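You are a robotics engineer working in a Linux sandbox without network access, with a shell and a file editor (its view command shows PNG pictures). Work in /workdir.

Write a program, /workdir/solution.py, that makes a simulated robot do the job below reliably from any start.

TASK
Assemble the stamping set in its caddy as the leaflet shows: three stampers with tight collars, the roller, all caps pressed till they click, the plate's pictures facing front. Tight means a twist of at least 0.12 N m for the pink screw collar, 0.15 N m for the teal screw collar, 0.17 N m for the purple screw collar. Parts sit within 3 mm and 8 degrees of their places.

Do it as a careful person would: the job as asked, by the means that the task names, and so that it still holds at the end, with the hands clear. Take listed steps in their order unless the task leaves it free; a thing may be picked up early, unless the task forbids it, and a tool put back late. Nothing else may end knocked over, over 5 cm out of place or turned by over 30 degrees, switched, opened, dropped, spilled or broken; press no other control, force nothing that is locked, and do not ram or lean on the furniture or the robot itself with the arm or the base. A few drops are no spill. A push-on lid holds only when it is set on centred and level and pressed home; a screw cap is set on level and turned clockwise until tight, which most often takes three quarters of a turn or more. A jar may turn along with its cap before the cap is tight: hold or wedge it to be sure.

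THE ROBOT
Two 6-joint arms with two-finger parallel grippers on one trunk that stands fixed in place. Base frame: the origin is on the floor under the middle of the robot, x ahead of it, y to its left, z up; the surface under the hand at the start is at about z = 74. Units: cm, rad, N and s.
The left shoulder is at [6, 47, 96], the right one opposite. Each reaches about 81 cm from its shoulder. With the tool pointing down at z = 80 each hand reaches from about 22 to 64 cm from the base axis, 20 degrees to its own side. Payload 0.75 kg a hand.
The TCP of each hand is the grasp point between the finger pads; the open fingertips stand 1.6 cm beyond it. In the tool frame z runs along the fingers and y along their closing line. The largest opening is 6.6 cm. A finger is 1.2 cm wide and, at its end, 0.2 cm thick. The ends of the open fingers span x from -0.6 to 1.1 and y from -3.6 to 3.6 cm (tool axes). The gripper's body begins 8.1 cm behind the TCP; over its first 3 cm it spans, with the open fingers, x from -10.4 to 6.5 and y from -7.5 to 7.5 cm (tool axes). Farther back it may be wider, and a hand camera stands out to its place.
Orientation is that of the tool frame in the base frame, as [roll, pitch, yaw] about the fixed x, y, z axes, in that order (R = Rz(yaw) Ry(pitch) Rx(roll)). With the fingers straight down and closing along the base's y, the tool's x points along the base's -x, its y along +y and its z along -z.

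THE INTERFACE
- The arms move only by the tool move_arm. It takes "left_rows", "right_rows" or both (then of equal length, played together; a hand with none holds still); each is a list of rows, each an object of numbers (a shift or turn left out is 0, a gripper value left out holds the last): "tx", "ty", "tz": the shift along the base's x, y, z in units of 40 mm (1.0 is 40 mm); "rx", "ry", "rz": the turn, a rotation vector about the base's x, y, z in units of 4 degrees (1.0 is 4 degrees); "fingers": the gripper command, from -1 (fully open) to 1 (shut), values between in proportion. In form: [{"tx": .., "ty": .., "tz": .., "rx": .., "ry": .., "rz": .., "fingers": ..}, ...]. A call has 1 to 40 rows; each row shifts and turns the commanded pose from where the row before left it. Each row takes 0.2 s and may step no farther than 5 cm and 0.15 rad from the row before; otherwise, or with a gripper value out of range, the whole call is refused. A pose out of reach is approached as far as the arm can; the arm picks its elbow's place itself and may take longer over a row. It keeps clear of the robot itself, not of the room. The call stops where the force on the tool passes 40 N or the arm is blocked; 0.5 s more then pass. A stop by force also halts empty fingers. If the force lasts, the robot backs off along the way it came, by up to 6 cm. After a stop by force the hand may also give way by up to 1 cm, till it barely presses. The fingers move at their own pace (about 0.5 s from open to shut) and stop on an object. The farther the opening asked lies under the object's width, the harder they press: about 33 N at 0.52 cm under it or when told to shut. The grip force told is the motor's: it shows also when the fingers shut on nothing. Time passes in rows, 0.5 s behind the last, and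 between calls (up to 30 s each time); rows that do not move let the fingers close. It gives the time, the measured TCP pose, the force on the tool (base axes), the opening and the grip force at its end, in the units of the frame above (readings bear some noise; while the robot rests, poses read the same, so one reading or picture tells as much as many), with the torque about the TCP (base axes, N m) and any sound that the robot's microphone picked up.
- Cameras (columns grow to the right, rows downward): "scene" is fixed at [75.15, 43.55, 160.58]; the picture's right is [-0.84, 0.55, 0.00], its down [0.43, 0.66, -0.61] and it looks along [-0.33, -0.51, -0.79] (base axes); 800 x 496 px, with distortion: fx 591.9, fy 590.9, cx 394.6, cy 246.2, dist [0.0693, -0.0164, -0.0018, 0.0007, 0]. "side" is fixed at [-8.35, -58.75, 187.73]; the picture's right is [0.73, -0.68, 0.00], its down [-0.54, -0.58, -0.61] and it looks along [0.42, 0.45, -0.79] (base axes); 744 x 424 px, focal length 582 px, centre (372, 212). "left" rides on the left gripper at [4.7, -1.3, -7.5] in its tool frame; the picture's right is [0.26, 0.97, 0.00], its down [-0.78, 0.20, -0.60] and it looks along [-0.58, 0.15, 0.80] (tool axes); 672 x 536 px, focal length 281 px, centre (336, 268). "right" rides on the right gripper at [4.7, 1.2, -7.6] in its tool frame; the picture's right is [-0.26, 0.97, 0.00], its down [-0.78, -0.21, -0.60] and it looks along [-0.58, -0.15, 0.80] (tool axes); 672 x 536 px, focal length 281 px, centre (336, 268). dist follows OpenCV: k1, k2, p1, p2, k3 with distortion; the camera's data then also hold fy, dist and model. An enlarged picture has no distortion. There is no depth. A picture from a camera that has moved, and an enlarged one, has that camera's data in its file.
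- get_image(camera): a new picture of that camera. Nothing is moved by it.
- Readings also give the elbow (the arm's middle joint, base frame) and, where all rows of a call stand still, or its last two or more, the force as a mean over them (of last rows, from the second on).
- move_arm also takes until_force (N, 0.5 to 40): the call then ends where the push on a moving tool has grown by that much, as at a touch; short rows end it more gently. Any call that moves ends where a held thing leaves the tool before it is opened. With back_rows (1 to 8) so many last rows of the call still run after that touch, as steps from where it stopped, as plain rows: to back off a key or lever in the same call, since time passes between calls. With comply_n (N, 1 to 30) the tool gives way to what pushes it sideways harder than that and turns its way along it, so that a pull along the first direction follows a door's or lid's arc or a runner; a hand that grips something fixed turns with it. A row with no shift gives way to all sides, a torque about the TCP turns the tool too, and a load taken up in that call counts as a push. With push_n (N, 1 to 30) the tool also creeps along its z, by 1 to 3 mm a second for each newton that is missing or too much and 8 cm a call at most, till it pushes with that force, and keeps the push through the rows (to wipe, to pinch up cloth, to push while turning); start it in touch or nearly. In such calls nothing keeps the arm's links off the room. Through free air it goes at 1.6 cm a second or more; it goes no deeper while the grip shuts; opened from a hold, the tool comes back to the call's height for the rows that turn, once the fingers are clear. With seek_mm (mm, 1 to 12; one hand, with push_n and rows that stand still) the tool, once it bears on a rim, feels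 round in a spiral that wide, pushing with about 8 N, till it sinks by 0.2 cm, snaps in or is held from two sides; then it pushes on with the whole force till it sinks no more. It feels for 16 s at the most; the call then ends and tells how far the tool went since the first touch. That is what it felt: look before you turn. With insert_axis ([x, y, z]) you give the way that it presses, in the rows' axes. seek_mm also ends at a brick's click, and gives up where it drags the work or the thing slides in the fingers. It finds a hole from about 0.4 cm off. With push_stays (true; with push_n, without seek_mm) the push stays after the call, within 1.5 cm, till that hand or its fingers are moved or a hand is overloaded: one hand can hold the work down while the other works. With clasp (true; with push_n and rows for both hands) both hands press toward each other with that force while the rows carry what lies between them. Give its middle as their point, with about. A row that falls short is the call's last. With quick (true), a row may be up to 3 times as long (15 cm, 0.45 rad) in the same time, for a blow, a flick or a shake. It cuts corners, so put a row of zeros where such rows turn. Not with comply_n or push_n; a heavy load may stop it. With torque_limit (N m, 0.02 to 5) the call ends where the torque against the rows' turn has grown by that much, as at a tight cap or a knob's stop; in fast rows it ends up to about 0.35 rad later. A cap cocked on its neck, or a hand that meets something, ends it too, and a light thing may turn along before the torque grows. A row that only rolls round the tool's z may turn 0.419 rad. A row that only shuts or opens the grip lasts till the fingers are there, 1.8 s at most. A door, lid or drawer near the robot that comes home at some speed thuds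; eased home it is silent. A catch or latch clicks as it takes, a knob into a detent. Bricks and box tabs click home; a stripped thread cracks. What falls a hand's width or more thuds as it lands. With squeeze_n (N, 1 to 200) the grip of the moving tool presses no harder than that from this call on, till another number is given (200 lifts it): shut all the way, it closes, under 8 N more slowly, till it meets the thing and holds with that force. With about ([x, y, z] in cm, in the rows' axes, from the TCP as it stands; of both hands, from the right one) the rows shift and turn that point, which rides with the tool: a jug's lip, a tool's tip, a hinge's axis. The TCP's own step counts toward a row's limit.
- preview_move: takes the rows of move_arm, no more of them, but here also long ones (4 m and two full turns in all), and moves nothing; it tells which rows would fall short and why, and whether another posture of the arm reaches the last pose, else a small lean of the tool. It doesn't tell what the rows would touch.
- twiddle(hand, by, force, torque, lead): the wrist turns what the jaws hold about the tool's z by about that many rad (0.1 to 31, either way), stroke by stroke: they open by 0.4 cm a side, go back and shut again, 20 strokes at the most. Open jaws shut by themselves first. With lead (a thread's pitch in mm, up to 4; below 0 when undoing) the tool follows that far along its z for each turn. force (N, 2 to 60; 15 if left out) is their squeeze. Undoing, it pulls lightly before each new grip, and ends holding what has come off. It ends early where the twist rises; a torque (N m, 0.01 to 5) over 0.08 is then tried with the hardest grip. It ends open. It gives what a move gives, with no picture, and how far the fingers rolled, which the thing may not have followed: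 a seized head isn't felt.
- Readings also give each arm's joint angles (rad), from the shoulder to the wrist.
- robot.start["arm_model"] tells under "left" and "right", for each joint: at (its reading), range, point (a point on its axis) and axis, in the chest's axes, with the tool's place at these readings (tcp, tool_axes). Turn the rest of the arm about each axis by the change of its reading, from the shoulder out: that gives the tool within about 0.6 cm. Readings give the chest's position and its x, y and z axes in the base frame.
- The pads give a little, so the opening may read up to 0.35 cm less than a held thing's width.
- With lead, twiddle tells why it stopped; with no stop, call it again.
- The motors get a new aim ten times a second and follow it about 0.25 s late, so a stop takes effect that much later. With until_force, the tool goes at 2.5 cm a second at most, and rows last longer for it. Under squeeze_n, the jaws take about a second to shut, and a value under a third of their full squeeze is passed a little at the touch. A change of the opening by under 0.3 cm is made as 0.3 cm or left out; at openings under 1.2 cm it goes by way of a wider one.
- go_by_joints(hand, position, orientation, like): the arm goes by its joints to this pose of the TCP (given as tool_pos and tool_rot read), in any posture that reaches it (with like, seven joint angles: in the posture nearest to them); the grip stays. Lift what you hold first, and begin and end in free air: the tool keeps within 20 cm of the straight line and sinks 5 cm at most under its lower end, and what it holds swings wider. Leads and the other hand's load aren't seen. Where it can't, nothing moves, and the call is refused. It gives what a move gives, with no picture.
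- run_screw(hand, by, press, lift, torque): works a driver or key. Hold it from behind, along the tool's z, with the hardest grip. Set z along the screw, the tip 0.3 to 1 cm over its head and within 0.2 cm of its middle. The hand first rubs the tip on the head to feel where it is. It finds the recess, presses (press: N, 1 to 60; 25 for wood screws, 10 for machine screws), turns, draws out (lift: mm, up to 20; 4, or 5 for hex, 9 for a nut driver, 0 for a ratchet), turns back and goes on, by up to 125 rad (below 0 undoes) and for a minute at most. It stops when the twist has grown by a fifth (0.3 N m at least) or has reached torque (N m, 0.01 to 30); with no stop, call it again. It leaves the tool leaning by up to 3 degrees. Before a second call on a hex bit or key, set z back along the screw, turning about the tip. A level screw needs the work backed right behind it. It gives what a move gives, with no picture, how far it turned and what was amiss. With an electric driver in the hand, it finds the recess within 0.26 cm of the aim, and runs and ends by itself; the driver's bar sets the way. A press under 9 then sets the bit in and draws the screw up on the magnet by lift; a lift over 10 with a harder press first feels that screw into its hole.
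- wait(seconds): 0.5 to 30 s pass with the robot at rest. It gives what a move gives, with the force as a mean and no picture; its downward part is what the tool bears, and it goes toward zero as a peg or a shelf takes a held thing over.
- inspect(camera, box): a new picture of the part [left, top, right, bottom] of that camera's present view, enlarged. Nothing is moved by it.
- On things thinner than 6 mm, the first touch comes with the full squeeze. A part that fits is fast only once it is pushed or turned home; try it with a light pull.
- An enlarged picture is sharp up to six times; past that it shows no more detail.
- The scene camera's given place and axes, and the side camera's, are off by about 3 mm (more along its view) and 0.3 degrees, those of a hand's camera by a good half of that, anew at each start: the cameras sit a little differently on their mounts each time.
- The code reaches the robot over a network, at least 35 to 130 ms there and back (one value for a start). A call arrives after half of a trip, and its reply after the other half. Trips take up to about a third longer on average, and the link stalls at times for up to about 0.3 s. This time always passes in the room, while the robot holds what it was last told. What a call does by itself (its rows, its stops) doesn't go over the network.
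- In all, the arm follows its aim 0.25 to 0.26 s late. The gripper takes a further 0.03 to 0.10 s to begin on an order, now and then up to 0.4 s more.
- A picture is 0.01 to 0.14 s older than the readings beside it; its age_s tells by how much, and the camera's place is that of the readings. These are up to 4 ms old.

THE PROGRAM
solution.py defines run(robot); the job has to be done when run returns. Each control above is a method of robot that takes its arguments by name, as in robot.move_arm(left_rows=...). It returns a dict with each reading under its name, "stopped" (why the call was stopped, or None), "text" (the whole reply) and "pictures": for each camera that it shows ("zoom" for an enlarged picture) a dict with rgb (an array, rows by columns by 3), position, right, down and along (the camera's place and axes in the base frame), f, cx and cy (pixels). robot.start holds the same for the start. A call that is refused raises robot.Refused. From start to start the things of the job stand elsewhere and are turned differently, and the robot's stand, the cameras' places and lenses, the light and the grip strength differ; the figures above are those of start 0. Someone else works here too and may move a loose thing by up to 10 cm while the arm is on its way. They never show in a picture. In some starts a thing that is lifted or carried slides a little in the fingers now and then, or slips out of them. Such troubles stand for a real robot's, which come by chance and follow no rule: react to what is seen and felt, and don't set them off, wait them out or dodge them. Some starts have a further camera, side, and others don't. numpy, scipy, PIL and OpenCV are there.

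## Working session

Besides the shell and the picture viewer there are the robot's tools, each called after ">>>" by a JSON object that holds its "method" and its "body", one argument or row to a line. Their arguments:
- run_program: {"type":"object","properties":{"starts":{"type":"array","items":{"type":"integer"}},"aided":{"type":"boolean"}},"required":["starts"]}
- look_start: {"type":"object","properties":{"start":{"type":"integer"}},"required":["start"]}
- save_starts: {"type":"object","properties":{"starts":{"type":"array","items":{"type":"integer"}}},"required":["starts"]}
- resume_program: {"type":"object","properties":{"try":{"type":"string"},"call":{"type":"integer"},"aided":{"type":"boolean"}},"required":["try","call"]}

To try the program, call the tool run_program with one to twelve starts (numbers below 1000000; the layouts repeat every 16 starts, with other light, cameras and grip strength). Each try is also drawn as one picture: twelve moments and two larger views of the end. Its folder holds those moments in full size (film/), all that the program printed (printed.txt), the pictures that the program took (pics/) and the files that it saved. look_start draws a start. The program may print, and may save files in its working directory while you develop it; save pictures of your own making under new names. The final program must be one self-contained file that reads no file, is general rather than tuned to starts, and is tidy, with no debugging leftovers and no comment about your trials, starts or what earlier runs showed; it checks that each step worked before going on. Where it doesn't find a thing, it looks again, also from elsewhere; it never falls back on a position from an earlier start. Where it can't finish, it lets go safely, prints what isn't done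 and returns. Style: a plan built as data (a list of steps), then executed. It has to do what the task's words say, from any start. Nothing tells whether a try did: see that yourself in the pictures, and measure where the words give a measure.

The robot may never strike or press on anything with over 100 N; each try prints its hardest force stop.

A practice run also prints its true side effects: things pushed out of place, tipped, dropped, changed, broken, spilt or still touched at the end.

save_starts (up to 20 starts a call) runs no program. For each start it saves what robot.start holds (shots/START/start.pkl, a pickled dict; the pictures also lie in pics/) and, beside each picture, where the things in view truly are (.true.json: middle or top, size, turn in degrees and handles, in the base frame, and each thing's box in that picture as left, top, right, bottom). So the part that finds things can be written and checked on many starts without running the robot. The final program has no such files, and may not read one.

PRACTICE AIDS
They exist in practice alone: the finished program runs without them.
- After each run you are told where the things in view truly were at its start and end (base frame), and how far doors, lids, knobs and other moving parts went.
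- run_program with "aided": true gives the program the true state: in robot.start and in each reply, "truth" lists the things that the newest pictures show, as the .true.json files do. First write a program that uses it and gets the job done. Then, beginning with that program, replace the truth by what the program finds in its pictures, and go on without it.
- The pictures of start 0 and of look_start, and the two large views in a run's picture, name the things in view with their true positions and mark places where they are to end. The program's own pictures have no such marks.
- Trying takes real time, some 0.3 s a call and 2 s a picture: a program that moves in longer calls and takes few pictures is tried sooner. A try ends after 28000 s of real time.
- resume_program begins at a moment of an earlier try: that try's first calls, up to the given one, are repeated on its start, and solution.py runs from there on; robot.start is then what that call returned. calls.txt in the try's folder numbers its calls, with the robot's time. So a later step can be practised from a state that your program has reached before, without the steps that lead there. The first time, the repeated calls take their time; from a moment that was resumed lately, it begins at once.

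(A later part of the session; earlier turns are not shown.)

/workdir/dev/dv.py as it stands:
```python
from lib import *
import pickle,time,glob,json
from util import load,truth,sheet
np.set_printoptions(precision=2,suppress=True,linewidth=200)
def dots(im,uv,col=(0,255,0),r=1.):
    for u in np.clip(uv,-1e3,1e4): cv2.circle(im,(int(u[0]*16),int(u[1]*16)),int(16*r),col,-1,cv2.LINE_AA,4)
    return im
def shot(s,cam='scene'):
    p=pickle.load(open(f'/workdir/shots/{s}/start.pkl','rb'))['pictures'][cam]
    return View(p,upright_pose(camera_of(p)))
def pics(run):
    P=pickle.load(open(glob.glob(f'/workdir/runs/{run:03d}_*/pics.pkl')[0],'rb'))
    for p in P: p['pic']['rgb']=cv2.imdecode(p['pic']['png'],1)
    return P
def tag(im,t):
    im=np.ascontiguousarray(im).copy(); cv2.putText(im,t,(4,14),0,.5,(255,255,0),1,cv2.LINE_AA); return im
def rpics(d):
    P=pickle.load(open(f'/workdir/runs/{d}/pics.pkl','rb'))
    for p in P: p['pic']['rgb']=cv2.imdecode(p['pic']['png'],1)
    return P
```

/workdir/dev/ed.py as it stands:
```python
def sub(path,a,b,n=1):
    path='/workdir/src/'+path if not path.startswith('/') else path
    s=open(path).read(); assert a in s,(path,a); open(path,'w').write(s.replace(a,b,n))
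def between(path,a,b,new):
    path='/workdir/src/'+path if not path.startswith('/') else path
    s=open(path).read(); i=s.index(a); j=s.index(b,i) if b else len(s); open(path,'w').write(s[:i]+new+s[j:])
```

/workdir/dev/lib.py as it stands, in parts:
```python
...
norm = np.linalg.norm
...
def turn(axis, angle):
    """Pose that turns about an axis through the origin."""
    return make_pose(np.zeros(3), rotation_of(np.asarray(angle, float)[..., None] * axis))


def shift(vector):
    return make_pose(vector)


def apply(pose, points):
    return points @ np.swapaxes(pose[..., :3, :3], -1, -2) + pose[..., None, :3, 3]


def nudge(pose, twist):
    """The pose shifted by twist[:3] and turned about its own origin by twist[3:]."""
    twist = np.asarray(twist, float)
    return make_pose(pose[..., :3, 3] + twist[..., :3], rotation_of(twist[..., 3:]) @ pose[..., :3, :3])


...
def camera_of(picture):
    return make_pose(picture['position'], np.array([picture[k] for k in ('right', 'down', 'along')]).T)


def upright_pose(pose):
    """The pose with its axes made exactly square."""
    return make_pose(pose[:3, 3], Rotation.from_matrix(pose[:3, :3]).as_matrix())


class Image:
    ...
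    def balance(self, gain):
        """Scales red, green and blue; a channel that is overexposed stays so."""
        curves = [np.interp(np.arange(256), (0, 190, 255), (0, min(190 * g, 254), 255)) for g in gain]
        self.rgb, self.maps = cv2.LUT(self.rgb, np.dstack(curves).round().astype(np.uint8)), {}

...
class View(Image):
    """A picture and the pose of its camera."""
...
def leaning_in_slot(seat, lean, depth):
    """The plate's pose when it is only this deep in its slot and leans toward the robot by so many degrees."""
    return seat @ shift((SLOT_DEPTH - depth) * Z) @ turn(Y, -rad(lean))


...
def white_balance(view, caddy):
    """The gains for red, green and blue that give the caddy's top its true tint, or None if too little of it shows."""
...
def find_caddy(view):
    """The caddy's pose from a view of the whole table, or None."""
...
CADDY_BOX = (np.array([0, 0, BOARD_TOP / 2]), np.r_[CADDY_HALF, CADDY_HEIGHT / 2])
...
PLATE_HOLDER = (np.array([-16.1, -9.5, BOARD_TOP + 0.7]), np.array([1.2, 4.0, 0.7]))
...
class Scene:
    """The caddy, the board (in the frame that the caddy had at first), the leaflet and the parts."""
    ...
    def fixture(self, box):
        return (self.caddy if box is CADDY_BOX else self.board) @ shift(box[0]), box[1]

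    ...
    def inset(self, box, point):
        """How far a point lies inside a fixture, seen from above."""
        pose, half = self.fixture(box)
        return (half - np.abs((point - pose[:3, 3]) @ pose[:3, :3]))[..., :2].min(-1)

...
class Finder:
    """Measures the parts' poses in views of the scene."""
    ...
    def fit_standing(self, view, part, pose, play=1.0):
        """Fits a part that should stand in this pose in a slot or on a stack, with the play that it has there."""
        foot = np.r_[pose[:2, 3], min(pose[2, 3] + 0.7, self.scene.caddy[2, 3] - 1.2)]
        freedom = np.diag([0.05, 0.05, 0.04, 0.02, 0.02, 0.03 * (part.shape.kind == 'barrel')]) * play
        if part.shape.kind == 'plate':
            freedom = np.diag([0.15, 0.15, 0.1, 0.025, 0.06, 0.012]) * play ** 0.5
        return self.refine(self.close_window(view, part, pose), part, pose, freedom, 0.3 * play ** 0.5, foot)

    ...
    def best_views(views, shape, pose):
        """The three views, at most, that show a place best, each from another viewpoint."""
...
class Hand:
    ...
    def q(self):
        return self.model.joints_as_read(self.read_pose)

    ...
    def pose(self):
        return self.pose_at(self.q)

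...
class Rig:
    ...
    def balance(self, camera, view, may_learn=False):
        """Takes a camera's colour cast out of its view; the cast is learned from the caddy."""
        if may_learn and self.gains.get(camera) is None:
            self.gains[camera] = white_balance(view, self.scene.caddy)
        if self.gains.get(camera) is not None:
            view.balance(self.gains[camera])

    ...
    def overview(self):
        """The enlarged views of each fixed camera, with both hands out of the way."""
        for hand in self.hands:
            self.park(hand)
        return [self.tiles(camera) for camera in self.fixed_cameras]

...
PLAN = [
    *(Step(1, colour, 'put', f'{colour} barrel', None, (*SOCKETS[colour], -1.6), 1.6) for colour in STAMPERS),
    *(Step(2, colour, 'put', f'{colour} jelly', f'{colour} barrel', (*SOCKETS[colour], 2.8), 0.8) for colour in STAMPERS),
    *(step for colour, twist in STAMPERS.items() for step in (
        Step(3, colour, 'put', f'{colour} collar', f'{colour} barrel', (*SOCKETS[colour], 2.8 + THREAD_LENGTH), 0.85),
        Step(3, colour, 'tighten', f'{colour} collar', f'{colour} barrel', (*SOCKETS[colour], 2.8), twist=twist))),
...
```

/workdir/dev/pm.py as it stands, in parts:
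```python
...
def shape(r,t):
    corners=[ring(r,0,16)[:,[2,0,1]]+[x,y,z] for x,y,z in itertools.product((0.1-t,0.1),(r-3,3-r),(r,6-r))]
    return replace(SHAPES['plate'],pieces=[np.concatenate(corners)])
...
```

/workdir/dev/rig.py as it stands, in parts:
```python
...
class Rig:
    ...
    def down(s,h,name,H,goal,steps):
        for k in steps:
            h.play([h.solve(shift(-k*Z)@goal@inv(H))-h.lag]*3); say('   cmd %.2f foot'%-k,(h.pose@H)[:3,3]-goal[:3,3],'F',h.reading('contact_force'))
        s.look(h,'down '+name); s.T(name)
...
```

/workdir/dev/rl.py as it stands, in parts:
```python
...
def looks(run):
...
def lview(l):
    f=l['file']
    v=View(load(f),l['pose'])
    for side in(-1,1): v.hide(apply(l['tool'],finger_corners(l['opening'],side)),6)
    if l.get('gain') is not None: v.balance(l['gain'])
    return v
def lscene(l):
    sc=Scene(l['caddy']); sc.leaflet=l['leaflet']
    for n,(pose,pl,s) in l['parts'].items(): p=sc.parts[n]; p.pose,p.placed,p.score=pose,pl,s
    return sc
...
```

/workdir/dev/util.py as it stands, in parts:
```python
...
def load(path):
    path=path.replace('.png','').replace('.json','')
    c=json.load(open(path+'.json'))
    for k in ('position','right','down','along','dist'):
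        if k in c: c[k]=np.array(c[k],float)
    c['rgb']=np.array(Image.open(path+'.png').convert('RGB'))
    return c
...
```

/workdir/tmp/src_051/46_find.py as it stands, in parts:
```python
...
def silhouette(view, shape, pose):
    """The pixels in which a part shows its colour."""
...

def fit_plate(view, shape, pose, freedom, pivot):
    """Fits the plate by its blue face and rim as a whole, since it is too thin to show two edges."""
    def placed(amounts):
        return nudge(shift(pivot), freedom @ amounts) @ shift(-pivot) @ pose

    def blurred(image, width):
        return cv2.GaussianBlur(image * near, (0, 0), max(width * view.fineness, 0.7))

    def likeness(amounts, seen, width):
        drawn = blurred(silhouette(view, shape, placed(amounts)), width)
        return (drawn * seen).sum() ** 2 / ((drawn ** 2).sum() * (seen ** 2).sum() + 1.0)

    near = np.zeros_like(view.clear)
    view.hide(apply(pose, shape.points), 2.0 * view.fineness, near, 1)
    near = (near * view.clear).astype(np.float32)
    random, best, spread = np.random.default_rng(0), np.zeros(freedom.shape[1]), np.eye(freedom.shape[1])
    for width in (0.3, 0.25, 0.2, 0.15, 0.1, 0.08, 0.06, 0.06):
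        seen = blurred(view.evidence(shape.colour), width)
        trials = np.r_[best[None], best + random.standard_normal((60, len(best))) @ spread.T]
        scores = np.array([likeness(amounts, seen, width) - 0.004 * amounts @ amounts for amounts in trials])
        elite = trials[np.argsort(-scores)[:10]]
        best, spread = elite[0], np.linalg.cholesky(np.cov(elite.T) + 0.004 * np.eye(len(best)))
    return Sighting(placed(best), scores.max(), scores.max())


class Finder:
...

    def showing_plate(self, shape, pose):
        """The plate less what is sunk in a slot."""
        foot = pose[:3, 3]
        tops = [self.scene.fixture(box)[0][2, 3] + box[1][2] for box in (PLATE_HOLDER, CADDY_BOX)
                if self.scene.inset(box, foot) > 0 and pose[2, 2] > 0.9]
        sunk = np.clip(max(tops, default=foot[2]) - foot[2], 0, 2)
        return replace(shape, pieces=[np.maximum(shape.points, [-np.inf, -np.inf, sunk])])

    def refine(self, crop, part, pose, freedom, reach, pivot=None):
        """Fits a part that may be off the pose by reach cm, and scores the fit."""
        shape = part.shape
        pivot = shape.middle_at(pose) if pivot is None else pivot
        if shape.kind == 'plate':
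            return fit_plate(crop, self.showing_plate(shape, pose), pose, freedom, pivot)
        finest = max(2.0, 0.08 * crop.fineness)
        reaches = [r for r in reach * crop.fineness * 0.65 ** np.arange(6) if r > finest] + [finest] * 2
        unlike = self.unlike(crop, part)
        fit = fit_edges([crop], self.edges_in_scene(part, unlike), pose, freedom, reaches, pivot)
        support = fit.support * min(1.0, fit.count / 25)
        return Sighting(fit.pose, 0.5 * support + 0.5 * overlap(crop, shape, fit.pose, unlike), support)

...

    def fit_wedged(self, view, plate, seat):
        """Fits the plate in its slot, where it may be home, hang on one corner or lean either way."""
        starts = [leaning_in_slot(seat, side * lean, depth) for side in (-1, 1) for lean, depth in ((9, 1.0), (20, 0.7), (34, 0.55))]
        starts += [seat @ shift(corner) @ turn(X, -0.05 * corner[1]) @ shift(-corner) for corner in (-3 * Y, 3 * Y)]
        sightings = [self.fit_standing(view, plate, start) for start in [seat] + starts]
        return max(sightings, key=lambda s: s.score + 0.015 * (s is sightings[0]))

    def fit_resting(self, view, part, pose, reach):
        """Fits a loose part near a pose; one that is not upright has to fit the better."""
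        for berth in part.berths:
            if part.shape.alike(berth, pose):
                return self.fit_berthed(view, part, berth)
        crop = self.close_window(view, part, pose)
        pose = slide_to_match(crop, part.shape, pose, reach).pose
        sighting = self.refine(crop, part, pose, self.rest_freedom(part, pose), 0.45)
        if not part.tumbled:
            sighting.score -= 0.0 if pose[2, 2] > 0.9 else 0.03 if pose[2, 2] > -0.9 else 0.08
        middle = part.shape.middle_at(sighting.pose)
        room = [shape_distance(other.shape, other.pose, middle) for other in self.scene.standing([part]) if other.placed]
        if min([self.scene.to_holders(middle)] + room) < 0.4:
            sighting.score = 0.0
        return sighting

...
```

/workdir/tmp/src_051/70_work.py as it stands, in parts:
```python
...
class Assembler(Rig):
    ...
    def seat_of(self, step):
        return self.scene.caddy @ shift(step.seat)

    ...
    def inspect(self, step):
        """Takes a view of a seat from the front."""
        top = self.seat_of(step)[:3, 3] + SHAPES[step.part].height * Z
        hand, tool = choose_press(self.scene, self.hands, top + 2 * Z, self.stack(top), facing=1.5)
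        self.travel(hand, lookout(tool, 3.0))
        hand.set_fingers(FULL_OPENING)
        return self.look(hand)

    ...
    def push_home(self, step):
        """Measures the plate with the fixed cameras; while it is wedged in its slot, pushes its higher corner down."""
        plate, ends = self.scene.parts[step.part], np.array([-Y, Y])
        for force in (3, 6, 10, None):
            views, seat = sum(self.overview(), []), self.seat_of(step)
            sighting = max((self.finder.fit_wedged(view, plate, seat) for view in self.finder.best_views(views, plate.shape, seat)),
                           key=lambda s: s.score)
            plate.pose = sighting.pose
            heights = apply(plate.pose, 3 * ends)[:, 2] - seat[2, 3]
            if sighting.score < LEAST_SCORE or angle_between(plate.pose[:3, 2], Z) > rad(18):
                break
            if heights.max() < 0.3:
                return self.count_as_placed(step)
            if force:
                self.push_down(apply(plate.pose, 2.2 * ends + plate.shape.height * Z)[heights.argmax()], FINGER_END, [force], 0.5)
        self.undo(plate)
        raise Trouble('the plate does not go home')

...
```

View /workdir/tmp/a.png

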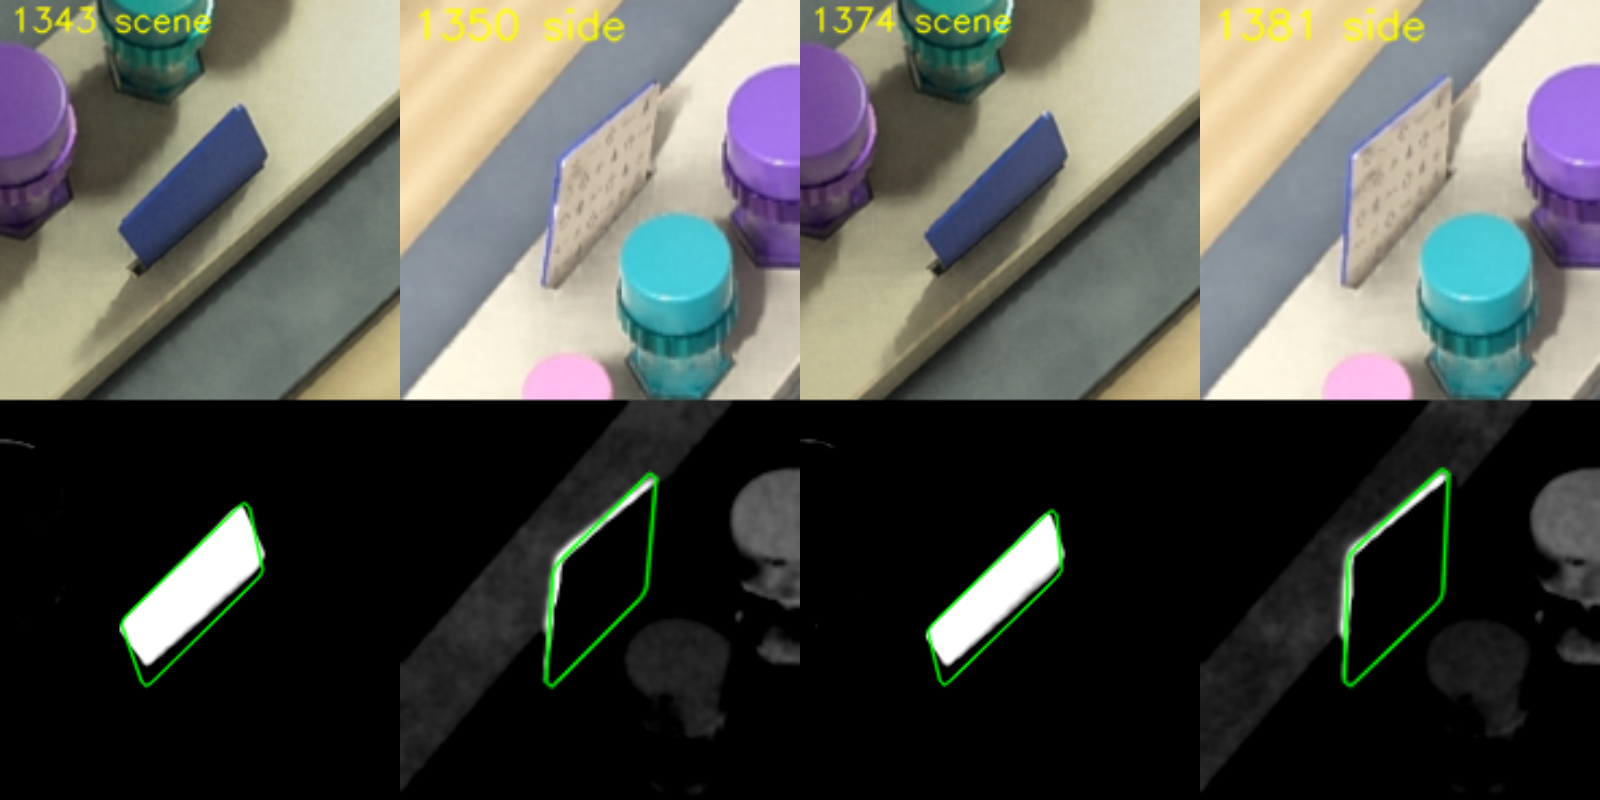

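```bash
cd /workdir; cat src/40_parts.py | sed -n 1,135p; grep -n "SLOT" src/*.py | grep -v 70_work; grep -n "def leaning_in_slot" -A10 src/*.py
```

```text
# ---------------------------------------------------------------- the parts
# A part's frame lies in the middle of its underside, z along its axis.

RING_POINTS = 48


def ring(radius, height, count=RING_POINTS, phase=0.0):
    return radius * compass(phase + np.arange(count) * 2 * np.pi / count) + height * Z


def frustum(low, low_radius, high, high_radius=None):
    return np.r_[ring(low_radius, low), ring(low_radius if high_radius is None else high_radius, high)]


@dataclass
class Grip:
    """Where the pads may close on a part, the width there and a dislike of it.

    The pads' middle may lie aside along the part's y, or stay short of its axis; they may come askew.
    """
    height: float
    width: float
    cost: float = 0.0
    aside: float = 0.0
    short: float = 0.0
    skew: float = 0.0


@dataclass
class Shape:
    """A stack of convex pieces, from the bottom up.

    Rims (height, radius, which way they face) show inside its outline; rests are the tilts,
    in degrees, at which it stays put on a table; symmetry is the least spin that changes nothing.
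    """
    kind: str
    colour: str
    height: float
    pieces: list
    rims: list
    grips: list
    rests: tuple
    symmetry: float = 0.0
    bore: float = 0.0

    def __post_init__(self):
        self.points = np.concatenate(self.pieces)
        self.radius = norm(self.points[:, :2], axis=1).max()
        self.middle, self.extent = Z * self.height / 2, np.hypot(self.radius, self.height / 2)
        self.spans = np.array([(p[:, 2].min(), p[:, 2].max(), norm(p[:, :2], axis=1).max()) for p in self.pieces])

    def middle_at(self, pose):
        return pose[..., :3, 3] + pose[..., :3, 2] * self.height / 2

    def alike(self, first, second):
        """Whether two poses are much the same."""
        return norm(self.middle_at(first) - self.middle_at(second)) < 1.5 and first[:3, 2] @ second[:3, 2] > 0.9

    def carry_along(self, tool, before, after):
        """A tool pose moved with the part from one measurement to the next; spin about its axis does not count."""
        if self.kind == 'plate':
            return after @ inv(before) @ tool
        tilting = turn(unit(np.cross(before[:3, 2], after[:3, 2])), angle_between(before[:3, 2], after[:3, 2]))
        return shift(self.middle_at(after)) @ tilting @ shift(-self.middle_at(before)) @ tool

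    def resting(self, spot, tilt, yaw):
        """The pose in which it rests on this spot with its top leaning toward the yaw."""
        leaning = turn(Z, yaw) @ turn(Y, tilt) @ shift(-self.middle)
        return shift(spot - apply(leaning, self.points)[:, 2].min() * Z) @ leaning


def barrel_shape(colour, radius):
    corner, waist = (radius - 0.2) / np.cos(np.pi / 6), radius - 0.31
    pieces = [np.r_[ring(corner, 0.07, 6, np.pi / 6), ring(corner, 1.57, 6, np.pi / 6)], frustum(1.57, waist, 2.8),
              frustum(2.8, waist, 3.92, radius), frustum(3.92, radius, 5.1)]
    return Shape('barrel', colour, 5.2, pieces, [(5.1, radius - 0.195, 1)],
                 [Grip(4.4, 2 * radius), Grip(0.9, 2 * radius - 0.2, 4.0)], (0, 87, 180), np.pi / 3)


def jelly_shape(radius):
    body = radius - 0.2
    pieces = [frustum(0.08, radius, 0.79), frustum(0.79, body, 2.08), frustum(2.08, body, 2.33, 0.67 * body),
              frustum(2.33, 0.67 * body, 2.5, 0.1 * body)]
    return Shape('jelly', 'pale', 2.5, pieces, [(0.79, radius, 1), (0.79, body, 1), (2.08, body, 1)],
                 [Grip(1.93, 2 * body), Grip(1.6, 2 * body, 0.7, short=0.35)], (0, 99, 180))


def collar_shape(colour, radius):
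    pieces = [frustum(0.01, radius, 1.11), frustum(1.11, radius - 0.505, 1.57)]
    return Shape('collar', colour, 1.6, pieces, [(1.57, radius - 0.795, 1), (0.01, radius - 0.28, -1)],
                 [Grip(0.95, 2 * radius), Grip(1.1, 2 * radius, 0.5), Grip(0.55, 2 * radius, 2.0, short=0.25)],
                 (0, 90, 180), bore=radius - 0.795)


def cap_shape(colour, radius, height, bore):
    body = np.r_[frustum(0.02, radius, height - 0.12), ring(radius - 0.13, height)]
    grips = [Grip(h, 2 * radius, 2 * abs(h - 0.65 * height)) for h in (1.05, 1.3)] + [Grip(0.45 * height, 2 * radius, 2.0, short=0.3)]
    return Shape('cap', colour, height, [body], [(0.02, bore, -1)], grips, (0, 90, 180))


def plate_shape():
    """The plate's blue back; the thin, pale picture layer on its front is left out."""
    corners = [ring(0.4, 0, 16)[:, [2, 0, 1]] + [x, y, z]
               for x, y, z in itertools.product((-0.05, 0.1), (-2.6, 2.6), (0.4, 5.6))]
    return Shape('plate', 'blue', 6.0, [np.concatenate(corners)], [],
                 [Grip(5.2, 0.2, 0.25 * abs(side), side) for side in (-2.0, -0.8, 0.8, 2.0)],
                 (90, 270), 2 * np.pi)


def all_shapes():
    shapes = {}
    for colour, radius in (('pink', 1.3), ('teal', 1.7), ('purple', 2.1)):
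        shapes[colour + ' barrel'] = barrel_shape(colour, radius)
        shapes[colour + ' jelly'] = jelly_shape(radius - 0.295)
        shapes[colour + ' collar'] = collar_shape(colour, radius + 0.32)
        shapes[colour + ' cap'] = cap_shape(colour, radius + 0.155, 1.97, radius - 0.1)
    handle = [np.r_[ring(0.75, 0.0), frustum(0.15, 0.895, 5.6)], frustum(5.6, 1.9, 5.9),
              np.r_[frustum(5.9, 0.795, 10.55), ring(0.6, 10.75)], frustum(10.75, 0.39, 11.56)]
    shapes['handle'] = Shape('handle', 'yellow', 11.6, handle, [],
                             [Grip(7.4, 1.6), Grip(8.6, 1.6, 0.5), Grip(3.4, 1.8, 1.0)], (0, 80, 103))
    shapes['roll'] = Shape('roll', 'pale', 4.8, [frustum(0.02, 1.8, 4.78)], [(4.78, 0.95, 1), (0.02, 0.95, -1)],
                           [Grip(2.6, 3.6), Grip(3.6, 3.6, 0.4)], (0, 90), bore=0.95)
    shapes['end cap'] = cap_shape('yellow', 1.495, 1.2, 0.5)
    shapes['plate'] = plate_shape()
    return shapes


SHAPES = all_shapes()


def outlines(view, shape, pose):
    """Each piece's outline in the picture: its corners in space and in pixels."""
    result = []
    for piece in shape.pieces:
        points = apply(pose, piece)
src/35_caddy.py:8:SLOT_MIDDLE, SLOT_HALF, SLOT_DEPTH = np.array([3.7, 0.5]), np.array([0.15, 3.05]), 1.6
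src/35_caddy.py:15:    return seat @ shift((SLOT_DEPTH - depth) * Z) @ turn(Y, -rad(lean))
src/35_caddy.py:35:    holes = [rectangle_points(SLOT_MIDDLE, SLOT_HALF, 0.2, 0.35),
src/35_caddy.py:36:             *(side_points(SLOT_MIDDLE, end, SLOT_HALF[1], 0.06, 3) for end in (-Y, Y))]
src/35_caddy.py:13:def leaning_in_slot(seat, lean, depth):
src/35_caddy.py-14-    """The plate's pose when it is only this deep in its slot and leans toward the robot by so many degrees."""
src/35_caddy.py-15-    return seat @ shift((SLOT_DEPTH - depth) * Z) @ turn(Y, -rad(lean))
src/35_caddy.py-16-
src/35_caddy.py-17-
src/35_caddy.py-18-def side_points(middle, normal, distance, half_length, count):
src/35_caddy.py-19-    """Points along a straight side, each with that side's normal."""
src/35_caddy.py-20-    places = np.linspace(-half_length, half_length, count)[:, None] * np.cross(Z, normal)
src/35_caddy.py-21-    return np.c_[np.r_[middle, 0] + normal * distance + places, np.tile(normal, (count, 1))]
src/35_caddy.py-22-
src/35_caddy.py-23-
```

```bash
cd /workdir/runs; grep -H -E "wedged|pushed.*" 04[4-8]*/log*.txt 2>/dev/null | grep -B1 -A1 wedged | grep -v "^--" | awk '{print}' | grep wedged | cut -c1-150 | awk -F'err' '{print}' | tail -70; ls 048_start149
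```

```text
044_start123/log.txt:  #1407 wedged s0.99 [ 0.13 -0.09 -0.02] [0. 2.]  err [ 0.03  0.01 -0.02] tilt 2/3
044_start123/log.txt:  #1407 wedged s0.68 [0.16 0.04 0.57] [-1. -3.]  err [0.06 0.14 0.57] tilt 3/3
045_start123/log.txt:  #1458 wedged s0.99 [ 0.05 -0.04 -0.02] [ 0. -1.]  err [ 0.05 -0.04 -0.02] tilt 1/0
045_start123/log.txt:  #1458 wedged s0.71 [ 0.07 -0.01  0.04] [1. 1.]  err [ 0.07 -0.01  0.04] tilt 1/0
046_start128/log.txt:  #1383 wedged s0.99 [-0.04 -0.11 -0.01] [ 0. -2.]  err [-0.04  0.   -0.01] tilt 2/0
046_start128/log.txt:  #1383 wedged s0.76 [ 0.11 -0.06  0.1 ] [-0. -2.]  err [0.11 0.05 0.1 ] tilt 2/0
047_start124/log.txt:  #1455 wedged s0.86 [-0.26 -0.    0.12] [-0. -2.]  err [-0.06 -0.01  0.12] tilt 2/4
047_start124/log.txt:  #1455 wedged s0.97 [-0.16  0.03 -0.05] [ 0. -5.]  err [ 0.04  0.02 -0.05] tilt 5/4
048_start144/log.txt:  #1523 wedged s0.98 [ 0.06 -0.02 -0.  ] [-0. -1.]  err [-0.05  0.07 -0.  ] tilt 1/0
048_start144/log.txt:  #1523 wedged s0.75 [ 0.04 -0.1   0.08] [-0.  1.]  err [-0.08 -0.01  0.08] tilt 2/0
048_start145/log.txt:  #1323 wedged s0.97 [0.   0.4  0.39] [-8. -0.]  err [ 0.   -0.   -0.01] tilt 8/10
048_start145/log.txt:  #1323 wedged s0.71 [0.02 0.33 0.41] [-8.  2.]  err [ 0.02 -0.07  0.01] tilt 9/10
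048_start145/log.txt:  #1354 wedged s0.98 [-0.14  0.02 -0.02] [-0. -5.]  err [ 0.06  0.01 -0.02] tilt 5/3
048_start145/log.txt:  #1354 wedged s0.78 [-0.11 -0.08 -0.01] [ 2. -2.]  err [ 0.09 -0.08 -0.01] tilt 3/3
048_start147/log.txt:  #1562 wedged s0.96 [-0.02 -0.41  0.41] [ 9. -2.]  err [-0.02 -0.11 -0.09] tilt 9/11
048_start147/log.txt:  #1562 wedged s0.61 [ 0.17 -0.45  0.36] [8. 1.]  err [ 0.17 -0.15 -0.14] tilt 8/11
048_start147/log.txt:  #1597 wedged s0.99 [ 0.07 -0.02 -0.  ] [-0.  0.]  err [-0.03 -0.02 -0.  ] tilt 0/2
048_start147/log.txt:  #1597 wedged s0.72 [ 0.14  0.08 -0.01] [0. 3.]  err [ 0.04  0.08 -0.01] tilt 3/2
048_start148/log.txt:  #1368 wedged s0.97 [-0.03 -0.07  0.02] [ 1. -0.]  err [-0.03  0.11  0.02] tilt 1/0
048_start148/log.txt:  #1368 wedged s0.70 [ 0.07 -0.08  0.06] [-0. -0.]  err [0.07 0.11 0.06] tilt 0/0
048_start150/log.txt:  #1566 wedged s0.73 [ 0.19 -0.55  0.34] [10.  2.]  err [ 0.23 -0.22 -0.16] tilt 10/12
048_start150/log.txt:  #1566 wedged s0.96 [-0.03 -0.35  0.39] [ 8. -1.]  err [ 0.01 -0.02 -0.11] tilt 9/12
048_start150/log.txt:  #1601 wedged s0.77 [ 0.36 -0.49  0.56] [9. 2.]  err [ 0.2  -0.16  0.16] tilt 9/11
048_start150/log.txt:  #1601 wedged s0.97 [ 0.2  -0.38  0.44] [8. 2.]  err [ 0.03 -0.05  0.04] tilt 9/11
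048_start150/log.txt:  #1636 wedged s0.75 [ 0.39 -0.02  0.03] [0. 2.]  err [ 0.23 -0.09  0.03] tilt 2/5
048_start150/log.txt:  #1636 wedged s0.98 [ 0.17  0.02 -0.02] [0. 3.]  err [ 0.01 -0.05 -0.02] tilt 3/5
048_start151/log.txt:  #1335 wedged s0.99 [ 0.   -0.02 -0.01] [ 0. -2.]  err [ 0.   -0.01 -0.01] tilt 2/0
048_start151/log.txt:  #1335 wedged s0.75 [-0.04  0.2   0.69] [ 1. -5.]  err [-0.04  0.2   0.69] tilt 5/0
048_start152/log.txt:  #1271 wedged s0.64 [ 0.04 -0.83  0.52] [10.  1.]  err [ 0.14 -0.43  0.02] tilt 10/11
048_start152/log.txt:  #1271 wedged s0.96 [-0.15 -0.35  0.47] [ 8. -0.]  err [-0.05  0.06 -0.03] tilt 8/11
048_start152/log.txt:  #1302 wedged s0.91 [-0.09 -0.07  0.14] [ 0. -0.]  err [ 0.01 -0.06  0.14] tilt 0/0
048_start152/log.txt:  #1302 wedged s0.97 [-0.13  0.08  0.07] [-1. -1.]  err [-0.03  0.09  0.07] tilt 1/0
048_start155/log.txt:  #1471 wedged s0.83 [0.18 0.08 0.1 ] [0. 0.]  err [0.08 0.07 0.1 ] tilt 0/1
048_start155/log.txt:  #1471 wedged s0.99 [ 0.11 -0.02 -0.02] [-0. -1.]  err [ 0.02 -0.02 -0.02] tilt 1/1
048_start156/log.txt:  #1358 wedged s0.89 [-0.16 -0.08 -0.02] [-0. -2.]  err [ 0.04 -0.09 -0.02] tilt 2/4
048_start156/log.txt:  #1358 wedged s0.91 [-0.16 -0.09 -0.03] [-1. -3.]  err [ 0.04 -0.11 -0.03] tilt 4/4
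048_start157/log.txt:  #1356 wedged s0.79 [-0.    0.04 -0.04] [1. 1.]  err [ 0.1   0.03 -0.04] tilt 1/0
048_start157/log.txt:  #1356 wedged s0.95 [-0.13  0.06  0.06] [-0. -0.]  err [-0.03  0.04  0.06] tilt 1/0
048_start158/log.txt:  #1586 wedged s0.84 [ 0.   -0.63  0.42] [ 9. -1.]  err [ 0.09 -0.15 -0.08] tilt 9/12
048_start158/log.txt:  #1586 wedged s0.95 [-0.07 -0.44  0.42] [ 9. -3.]  err [ 0.02  0.04 -0.08] tilt 10/12
048_start158/log.txt:  #1621 wedged s0.89 [-0.1  -0.15  0.04] [ 1. -3.]  err [0.   0.03 0.04] tilt 3/4
048_start158/log.txt:  #1621 wedged s0.96 [-0.09 -0.1  -0.04] [ 0. -5.]  err [ 0.01  0.08 -0.04] tilt 5/4
calls.txt
film
film.png
log.txt
looks.pkl
pics
printed.txt
solution.py
state0_133.pkl
state10_884.pkl
state11_934.pkl
state12_1087.pkl
state12_1319.pkl
state12_1408.pkl
state12_1465.pkl
state12_1519.pkl
state12_1573.pkl
state13_1120.pkl
state13_1271.pkl
state13_1329.pkl
state13_1364.pkl
state13_1418.pkl
state13_1475.pkl
state13_1529.pkl
state13_1583.pkl
state14_1161.pkl
state15_1200.pkl
state16_1215.pkl
state17_1252.pkl
state1_61.pkl
state2_286.pkl
state3_356.pkl
state4_393.pkl
state5_428.pkl
state6_476.pkl
state7_539.pkl
state8_686.pkl
state9_735.pkl
```

```bash
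cd /workdir/dev; cat > e1.py <<'EOF'
from ed import *
sub('46_find.py','''def fit_plate(view, shape, pose, freedom, pivot):
    """Fits the plate by its blue face and rim as a whole, since it is too thin to show two edges."""
    def placed(amounts):
        return nudge(shift(pivot), freedom @ amounts) @ shift(-pivot) @ pose

    def blurred(image, width):
        return cv2.GaussianBlur(image * near, (0, 0), max(width * view.fineness, 0.7))

    def likeness(amounts, seen, width):
        drawn = blurred(silhouette(view, shape, placed(amounts)), width)
        return (drawn * seen).sum() ** 2 / ((drawn ** 2).sum() * (seen ** 2).sum() + 1.0)
''','''def fit_plate(view, shape, pose, freedom, pivot, floor):
    """Fits what shows of the plate over a floor by its blue face and rim as a whole; it is too thin to show two edges."""
    def placed(amounts):
        return nudge(shift(pivot), freedom @ amounts) @ shift(-pivot) @ pose

    def blurred(image, width):
        return cv2.GaussianBlur(image * near, (0, 0), max(width * view.fineness, 0.7))

    def likeness(amounts, seen, width):
        trial = placed(amounts)
        sunk = np.clip(floor - apply(trial, shape.points)[:, 2], 0, 2.5)
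        showing = replace(shape, pieces=[shape.points + sunk[:, None] * Z])
        drawn = blurred(silhouette(view, showing, trial), width)
        return (drawn * seen).sum() ** 2 / ((drawn ** 2).sum() * (seen ** 2).sum() + 1.0)
''')
sub('46_find.py','''    def showing_plate(self, shape, pose):
        """The plate less what is sunk in a slot."""
        foot = pose[:3, 3]
        tops = [self.scene.fixture(box)[0][2, 3] + box[1][2] for box in (PLATE_HOLDER, CADDY_BOX)
                if self.scene.inset(box, foot) > 0 and pose[2, 2] > 0.9]
        sunk = np.clip(max(tops, default=foot[2]) - foot[2], 0, 2)
        return replace(shape, pieces=[np.maximum(shape.points, [-np.inf, -np.inf, sunk])])
''','''    def slot_top(self, pose):
        """The height up to which a plate in this pose is hidden in a slot."""
        return max((self.scene.fixture(box)[0][2, 3] + box[1][2] for box in (PLATE_HOLDER, CADDY_BOX)
                    if self.scene.inset(box, pose[:3, 3]) > 0 and pose[2, 2] > 0.8), default=0.0)
''')
sub('46_find.py','fit_plate(crop, self.showing_plate(shape, pose), pose, freedom, pivot)','fit_plate(crop, shape, pose, freedom, pivot, self.slot_top(pose))')
EOF
python e1.py; cd ..; python build.py; cd dev; python wd.py 051_start1007 1343 1350 1374 1381; grep -n "showing_plate" *.py | head
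```

```text
1343 scene score 0.96 [0.03 0.93] [ 8.6  -1.93 -0.  ] | home start 0.93 [-0.06  0.1 ] scale 12.855493043204339
1350 side score 0.56 [-0.01  0.92] [8.93 1.17 0.  ] | home start 0.30 [-0.04  0.34] scale 10.439767199629042
1374 scene score 0.95 [0.01 0.86] [8.12 1.62 0.08] | home start 0.93 [-0.05  0.08] scale 12.855493043204339
1381 side score 0.56 [0.11 0.98] [ 8.35  2.25 -0.31] | home start 0.19 [0.07 0.22] scale 10.439936147595851
e1.py:28:sub('46_find.py','''    def showing_plate(self, shape, pose):
e1.py:40:sub('46_find.py','fit_plate(crop, self.showing_plate(shape, pose), pose, freedom, pivot)','fit_plate(crop, shape, pose, freedom, pivot, self.slot_top(pose))')
```

```bash
cd /workdir/dev; cat > wh.py <<'EOF'
from rl import *
import sys,os
# hand views of the plate in its slot: scores by hypothesis
def starts(seat):
    S=[leaning_in_slot(seat, side * lean, depth) for side in (-1, 1) for lean, depth in ((9, 1.0), (20, 0.7))]
    return [seat]+[seat @ shift(c) @ turn(X, -0.05 * c[1]) @ shift(-c) for c in (-3 * Y, 3 * Y)]+S
for d in sorted(glob.glob('/workdir/runs/0[34]*_start*')):
    run=os.path.basename(d)
    if not os.path.exists(d+'/looks.pkl') or run<sys.argv[1]: continue
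    try: L=pickle.load(open(d+'/looks.pkl','rb'))
    except Exception: continue
    idx=[i for i,l in enumerate(L) if not l['held'] and 'plate' in l['truth'] and l['parts']['plate'][1] and abs(l['truth']['plate']['centre'][2]-79)<.8]
    if not idx: continue
    L=looks(run)
    for i in idx[-2:]:
        l=L[i]
        if 'file' not in l: continue
        v=lview(l); sc=lscene(l); fi=Finder(sc); pl=sc.parts['plate']; seat=sc.caddy@shift(PLAN[-1].seat); t=l['truth']['plate']
        if norm(v.eye-seat[:3,3])>32: continue
        r=[fi.fit_standing(v,pl,s).score for s in starts(seat)]
        print(run,l['n'],l['hand'][0],'z',t['centre'][2],'tilt',t['tilt'],'eye',(v.eye-seat[:3,3]).round(),np.array(r),flush=True)
EOF
timeout 550 python wh.py 036
```

```text
039_start70 1877 r z 79.1 tilt 11 eye [-9. -1. 16.] [0.27 0.64 0.06 0.16 0.   0.27 0.09]
040_start81 1367 r z 79.0 tilt 11 eye [-8. -2. 17.] [0.49 0.11 0.63 0.39 0.16 0.33 0.31]
040_start82 1717 r z 78.6 tilt 2 eye [-8.  3. 17.] [0.68 0.59 0.37 0.62 0.   0.71 0.65]
041_start134 1455 r z 79.0 tilt 10 eye [-9. -1. 16.] [0.47 0.66 0.05 0.31 0.03 0.29 0.07]
048_start145 1329 r z 79.0 tilt 10 eye [-8. -2. 17.] [0.44 0.13 0.7  0.52 0.18 0.43 0.  ]
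048_start147 1568 r z 79.1 tilt 11 eye [-9.  1. 17.] [0.21 0.47 0.05 0.16 0.02 0.23 0.02]
048_start150 1572 r z 79.1 tilt 12 eye [-9. -2. 16.] [0.08 0.5  0.04 0.13 0.04 0.15 0.03]
048_start150 1607 r z 79.0 tilt 11 eye [-9. -2. 16.] [0.08 0.52 0.03 0.2  0.02 0.03 0.01]
048_start152 1277 r z 79.1 tilt 11 eye [-7.  1. 18.] [0.56 0.78 0.1  0.4  0.21 0.41 0.  ]
048_start158 1592 r z 79.1 tilt 12 eye [-7.  1. 18.] [0.55 0.75 0.36 0.3  0.   0.41 0.  ]
```

```bash
cd /workdir/dev; cat > ws.py <<'EOF'
from dv import *
import sys,os
def starts(seat):
    S=[leaning_in_slot(seat, side * lean, depth) for side in (-1, 1) for lean, depth in ((9, 1.0), (20, 0.7))]
    return [seat]+[seat @ shift(c) @ turn(X, -0.05 * c[1]) @ shift(-c) for c in (-3 * Y, 3 * Y)]+S
for d in sorted(glob.glob('/workdir/runs/%s*'%sys.argv[1])):
    F={int(os.path.basename(f).split('_')[0]):f for f in glob.glob(d+'/pics/*.png') if not os.path.basename(f).startswith('000')}
    for cam in ('scene','side'):
        N=sorted(n for n in F if F[n].endswith(cam+'.png'))
        if not N: continue
        n=N[-1]; p=load(F[N[0]]); v=View(p,upright_pose(camera_of(p))); caddy=find_caddy(v)
        if caddy is None: print(d,cam,'no caddy'); continue
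        p=load(F[n]); v=View(p,upright_pose(camera_of(p)))
        sc=Scene(caddy); fi=Finder(sc); gain=white_balance(v,caddy)
        for s in PLAN:
            if s.part!='plate': q=sc.parts[s.part]; q.pose=caddy@shift(s.seat); q.placed=True
        seat=caddy@shift(PLAN[-1].seat); pl=sc.parts['plate']; pl.pose=seat
        tiles=[]
        for k in range(1,7):
            if n+k in F and 'zoom' in F[n+k]:
                t=View(load(F[n+k]),v.pose); t.balance(gain); tiles.append(t)
        t=fi.best_views(tiles,pl.shape,seat)[0]
        r=[fi.fit_standing(t,pl,s) for s in starts(seat)]
        print(os.path.basename(d),cam,'eye',(v.eye-seat[:3,3]).round(),np.array([x.score for x in r]),np.array([(apply(x.pose,3*np.array([-Y,Y]))[:,2]-seat[2,3]).max() for x in r]),flush=True)
EOF
timeout 550 python ws.py 051
```

```text
051_start1000 scene eye [ 1. 66. 68.] [0.94 0.89 0.94 0.87 0.6  0.84 0.74] [-0.03  0.74  0.95  0.56  0.97  0.57  0.9 ]
051_start1000 side eye [-38.   4. 101.] [0.8  0.7  0.65 0.71 0.   0.76 0.69] [-0.04  0.73  0.67  0.52  0.9   0.64  1.07]
051_start1001 scene eye [26. 40. 91.] [0.98 0.91 0.94 0.96 0.84 0.88 0.54] [0.01 0.76 0.79 0.56 0.85 0.69 1.06]
051_start1001 side eye [-34. -32. 108.] [0.71 0.62 0.56 0.7  0.57 0.69 0.  ] [0.17 0.72 0.74 0.62 0.64 0.61 0.9 ]
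051_start1002 scene eye [-26.  68.  70.] [0.88 0.56 0.66 0.81 0.57 0.73 0.47] [0.09 0.72 0.78 0.49 0.65 0.67 1.02]
051_start1002 side eye [ 39. -33.  70.] [0.98 0.94 0.91 0.96 0.88 0.94 0.71] [0.07 0.8  0.75 0.69 0.88 0.56 1.04]
051_start1003 scene eye [-45.  63.  67.] [0.8  0.58 0.64 0.73 0.6  0.58 0.  ] [-0.08  0.38  0.63  0.69  0.62  0.8   0.9 ]
051_start1003 side eye [  8. -49.  83.] [0.69 0.67 0.63 0.68 0.49 0.57 0.38] [0.03 0.82 0.81 0.59 0.94 0.68 1.25]
051_start1004 scene eye [-28.  72.  63.] [0.91 0.63 0.74 0.82 0.   0.76 0.51] [-0.03  0.57  0.93  0.53  0.91  0.44  0.95]
051_start1004 side eye [ 10. -49.  88.] [0.94 0.93 0.85 0.88 0.74 0.89 0.69] [-0.    0.86  0.69  0.54  0.79  0.7   0.99]
051_start1005 scene eye [-3. 60. 79.] [0.92 0.85 0.88 0.87 0.76 0.82 0.47] [-0.02  0.64  0.81  0.67  0.92  0.6   0.98]
051_start1005 side eye [-30. -10. 101.] [0.82 0.73 0.68 0.75 0.63 0.75 0.  ] [0.19 0.74 0.6  0.68 0.69 0.71 0.9 ]
051_start1006 scene eye [-25.  68.  74.] [0.83 0.56 0.59 0.79 0.   0.69 0.52] [0.05 0.73 1.04 0.52 0.9  0.64 1.01]
051_start1006 side eye [ 35. -39.  76.] [0.99 0.95 0.87 0.95 0.85 0.93 0.7 ] [-0.01  0.87  0.71  0.67  0.81  0.61  0.99]
051_start1007 scene eye [ 29. -32.  86.] [0.93 0.95 0.83 0.9  0.81 0.86 0.61] [0.02 0.91 0.71 0.74 0.96 0.58 0.92]
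051_start1007 side eye [-51.  68. 113.] [0.22 0.61 0.11 0.28 0.19 0.33 0.  ] [0.43 0.92 1.05 0.93 0.92 0.87 0.9 ]
051_start1008 scene eye [35. 42. 75.] [0.98 0.91 0.95 0.92 0.74 0.96 0.74] [0.04 0.74 0.84 0.66 0.82 0.59 0.91]
051_start1008 side eye [-35.  66.  75.] [0.69 0.5  0.65 0.72 0.   0.61 0.59] [0.1  0.54 0.68 0.61 0.91 0.64 0.93]
051_start1009 scene eye [-76. -43.  62.] [0.54 0.29 0.45 0.45 0.   0.57 0.49] [0.04 0.66 0.4  0.4  0.9  0.63 1.04]
051_start1009 side eye [-30.  75.  64.] [0.75 0.54 0.58 0.7  0.45 0.72 0.38] [0.06 0.72 0.9  0.53 0.67 0.6  1.14]
051_start1010 scene eye [23. 35. 86.] [0.99 0.93 0.95 0.96 0.81 0.95 0.65] [0.02 0.77 0.83 0.71 1.01 0.54 1.05]
051_start1010 side eye [-65.  53. 114.] [0.69 0.5  0.55 0.61 0.   0.73 0.62] [0.02 0.58 0.78 0.56 0.89 0.63 0.91]
051_start1011 scene eye [-25.  73.  68.] [0.87 0.65 0.58 0.81 0.55 0.77 0.42] [0.02 0.63 0.87 0.56 0.66 0.48 0.75]
051_start1011 side eye [ 40. -42.  71.] [0.99 0.95 0.88 0.96 0.87 0.94 0.72] [-0.    0.76  0.77  0.66  0.85  0.56  1.04]
```

```bash
cd /workdir/dev; cat > e1.py <<'EOF'
from ed import *
between('46_find.py','    def fit_wedged(','    def fit_resting(','''    def fit_wedged(self, views, plate, seat):
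        """Fits the plate in its slot, where it may be home, hang on one corner or, less likely, lean either way."""
        upright = [seat] + [seat @ shift(corner) @ turn(X, -0.05 * corner[1]) @ shift(-corner) for corner in (-3 * Y, 3 * Y)]
        leaning = [leaning_in_slot(seat, side * lean, depth) for side in (-1, 1) for lean, depth in ((9, 1.0), (20, 0.7), (34, 0.55))]
        views = self.best_views(views, plate.shape, seat)
        fits = [[self.fit_standing(view, plate, start) for view in views] for start in upright + leaning]
        merits = np.mean([[s.score for s in sightings] for sightings in fits], 1) + 0.02 * (np.arange(len(fits)) < len(upright))
        return max(fits[merits.argmax()], key=lambda s: s.score)

''')
sub('70_work.py','''        """Measures the plate with the fixed cameras; while it is wedged in its slot, pushes its higher corner down."""
        plate, ends = self.scene.parts[step.part], np.array([-Y, Y])
        for force in (3, 6, 10, None):
            views, seat = sum(self.overview(), []), self.seat_of(step)
            sighting = max((self.finder.fit_wedged(view, plate, seat) for view in self.finder.best_views(views, plate.shape, seat)),
                           key=lambda s: s.score)
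''','''        """Measures the plate from near and far; while it is wedged in its slot, pushes its higher corner down."""
        plate, ends = self.scene.parts[step.part], np.array([-Y, Y])
        for force in (4, 6, 9, 12, None):
            views, seat = sum(self.overview(), [self.inspect(step)]), self.seat_of(step)
            sighting = self.finder.fit_wedged(views, plate, seat)
''')
EOF
cat ed.py; python e1.py; grep -n "fit_wedged" -A12 ../src/46_find.py | head -30
```

```text
def sub(path,a,b,n=1):
    path='/workdir/src/'+path if not path.startswith('/') else path
    s=open(path).read(); assert a in s,(path,a); open(path,'w').write(s.replace(a,b,n))
def between(path,a,b,new):
    path='/workdir/src/'+path if not path.startswith('/') else path
    s=open(path).read(); i=s.index(a); j=s.index(b,i) if b else len(s); open(path,'w').write(s[:i]+new+s[j:])
198:    def fit_wedged(self, views, plate, seat):
199-        """Fits the plate in its slot, where it may be home, hang on one corner or, less likely, lean either way."""
200-        upright = [seat] + [seat @ shift(corner) @ turn(X, -0.05 * corner[1]) @ shift(-corner) for corner in (-3 * Y, 3 * Y)]
201-        leaning = [leaning_in_slot(seat, side * lean, depth) for side in (-1, 1) for lean, depth in ((9, 1.0), (20, 0.7), (34, 0.55))]
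202-        views = self.best_views(views, plate.shape, seat)
203-        fits = [[self.fit_standing(view, plate, start) for view in views] for start in upright + leaning]
204-        merits = np.mean([[s.score for s in sightings] for sightings in fits], 1) + 0.02 * (np.arange(len(fits)) < len(upright))
205-        return max(fits[merits.argmax()], key=lambda s: s.score)
206-
207-    def fit_resting(self, view, part, pose, reach):
208-        """Fits a loose part near a pose; one that is not upright has to fit the better."""
209-        for berth in part.berths:
210-            if part.shape.alike(berth, pose):
```

```bash
cd /workdir/dev; cat > e1.py <<'EOF'
from ed import *
sub('70_work.py','''            views, seat = sum(self.overview(), [self.inspect(step)]), self.seat_of(step)
            sighting = self.finder.fit_wedged(views, plate, seat)
''','''            views, seat = sum(self.overview(), []) + [self.inspect(step)], self.seat_of(step)
            sighting = self.finder.fit_wedged(views, plate, seat)
''')
EOF
python e1.py; cd ..; python build.py; ls runs/051_start1006/pics | sort -n | grep -E "scene" | grep png | tr '\n' ' '
```

```text
000_scene.png 008_scene.png 059_scene.png 230_scene.png 410_scene.png 575_scene.png 589_scene.png 603_scene.png 700_scene.png 790_scene.png 1044_scene.png 1800_scene.png 1814_scene.png 
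```

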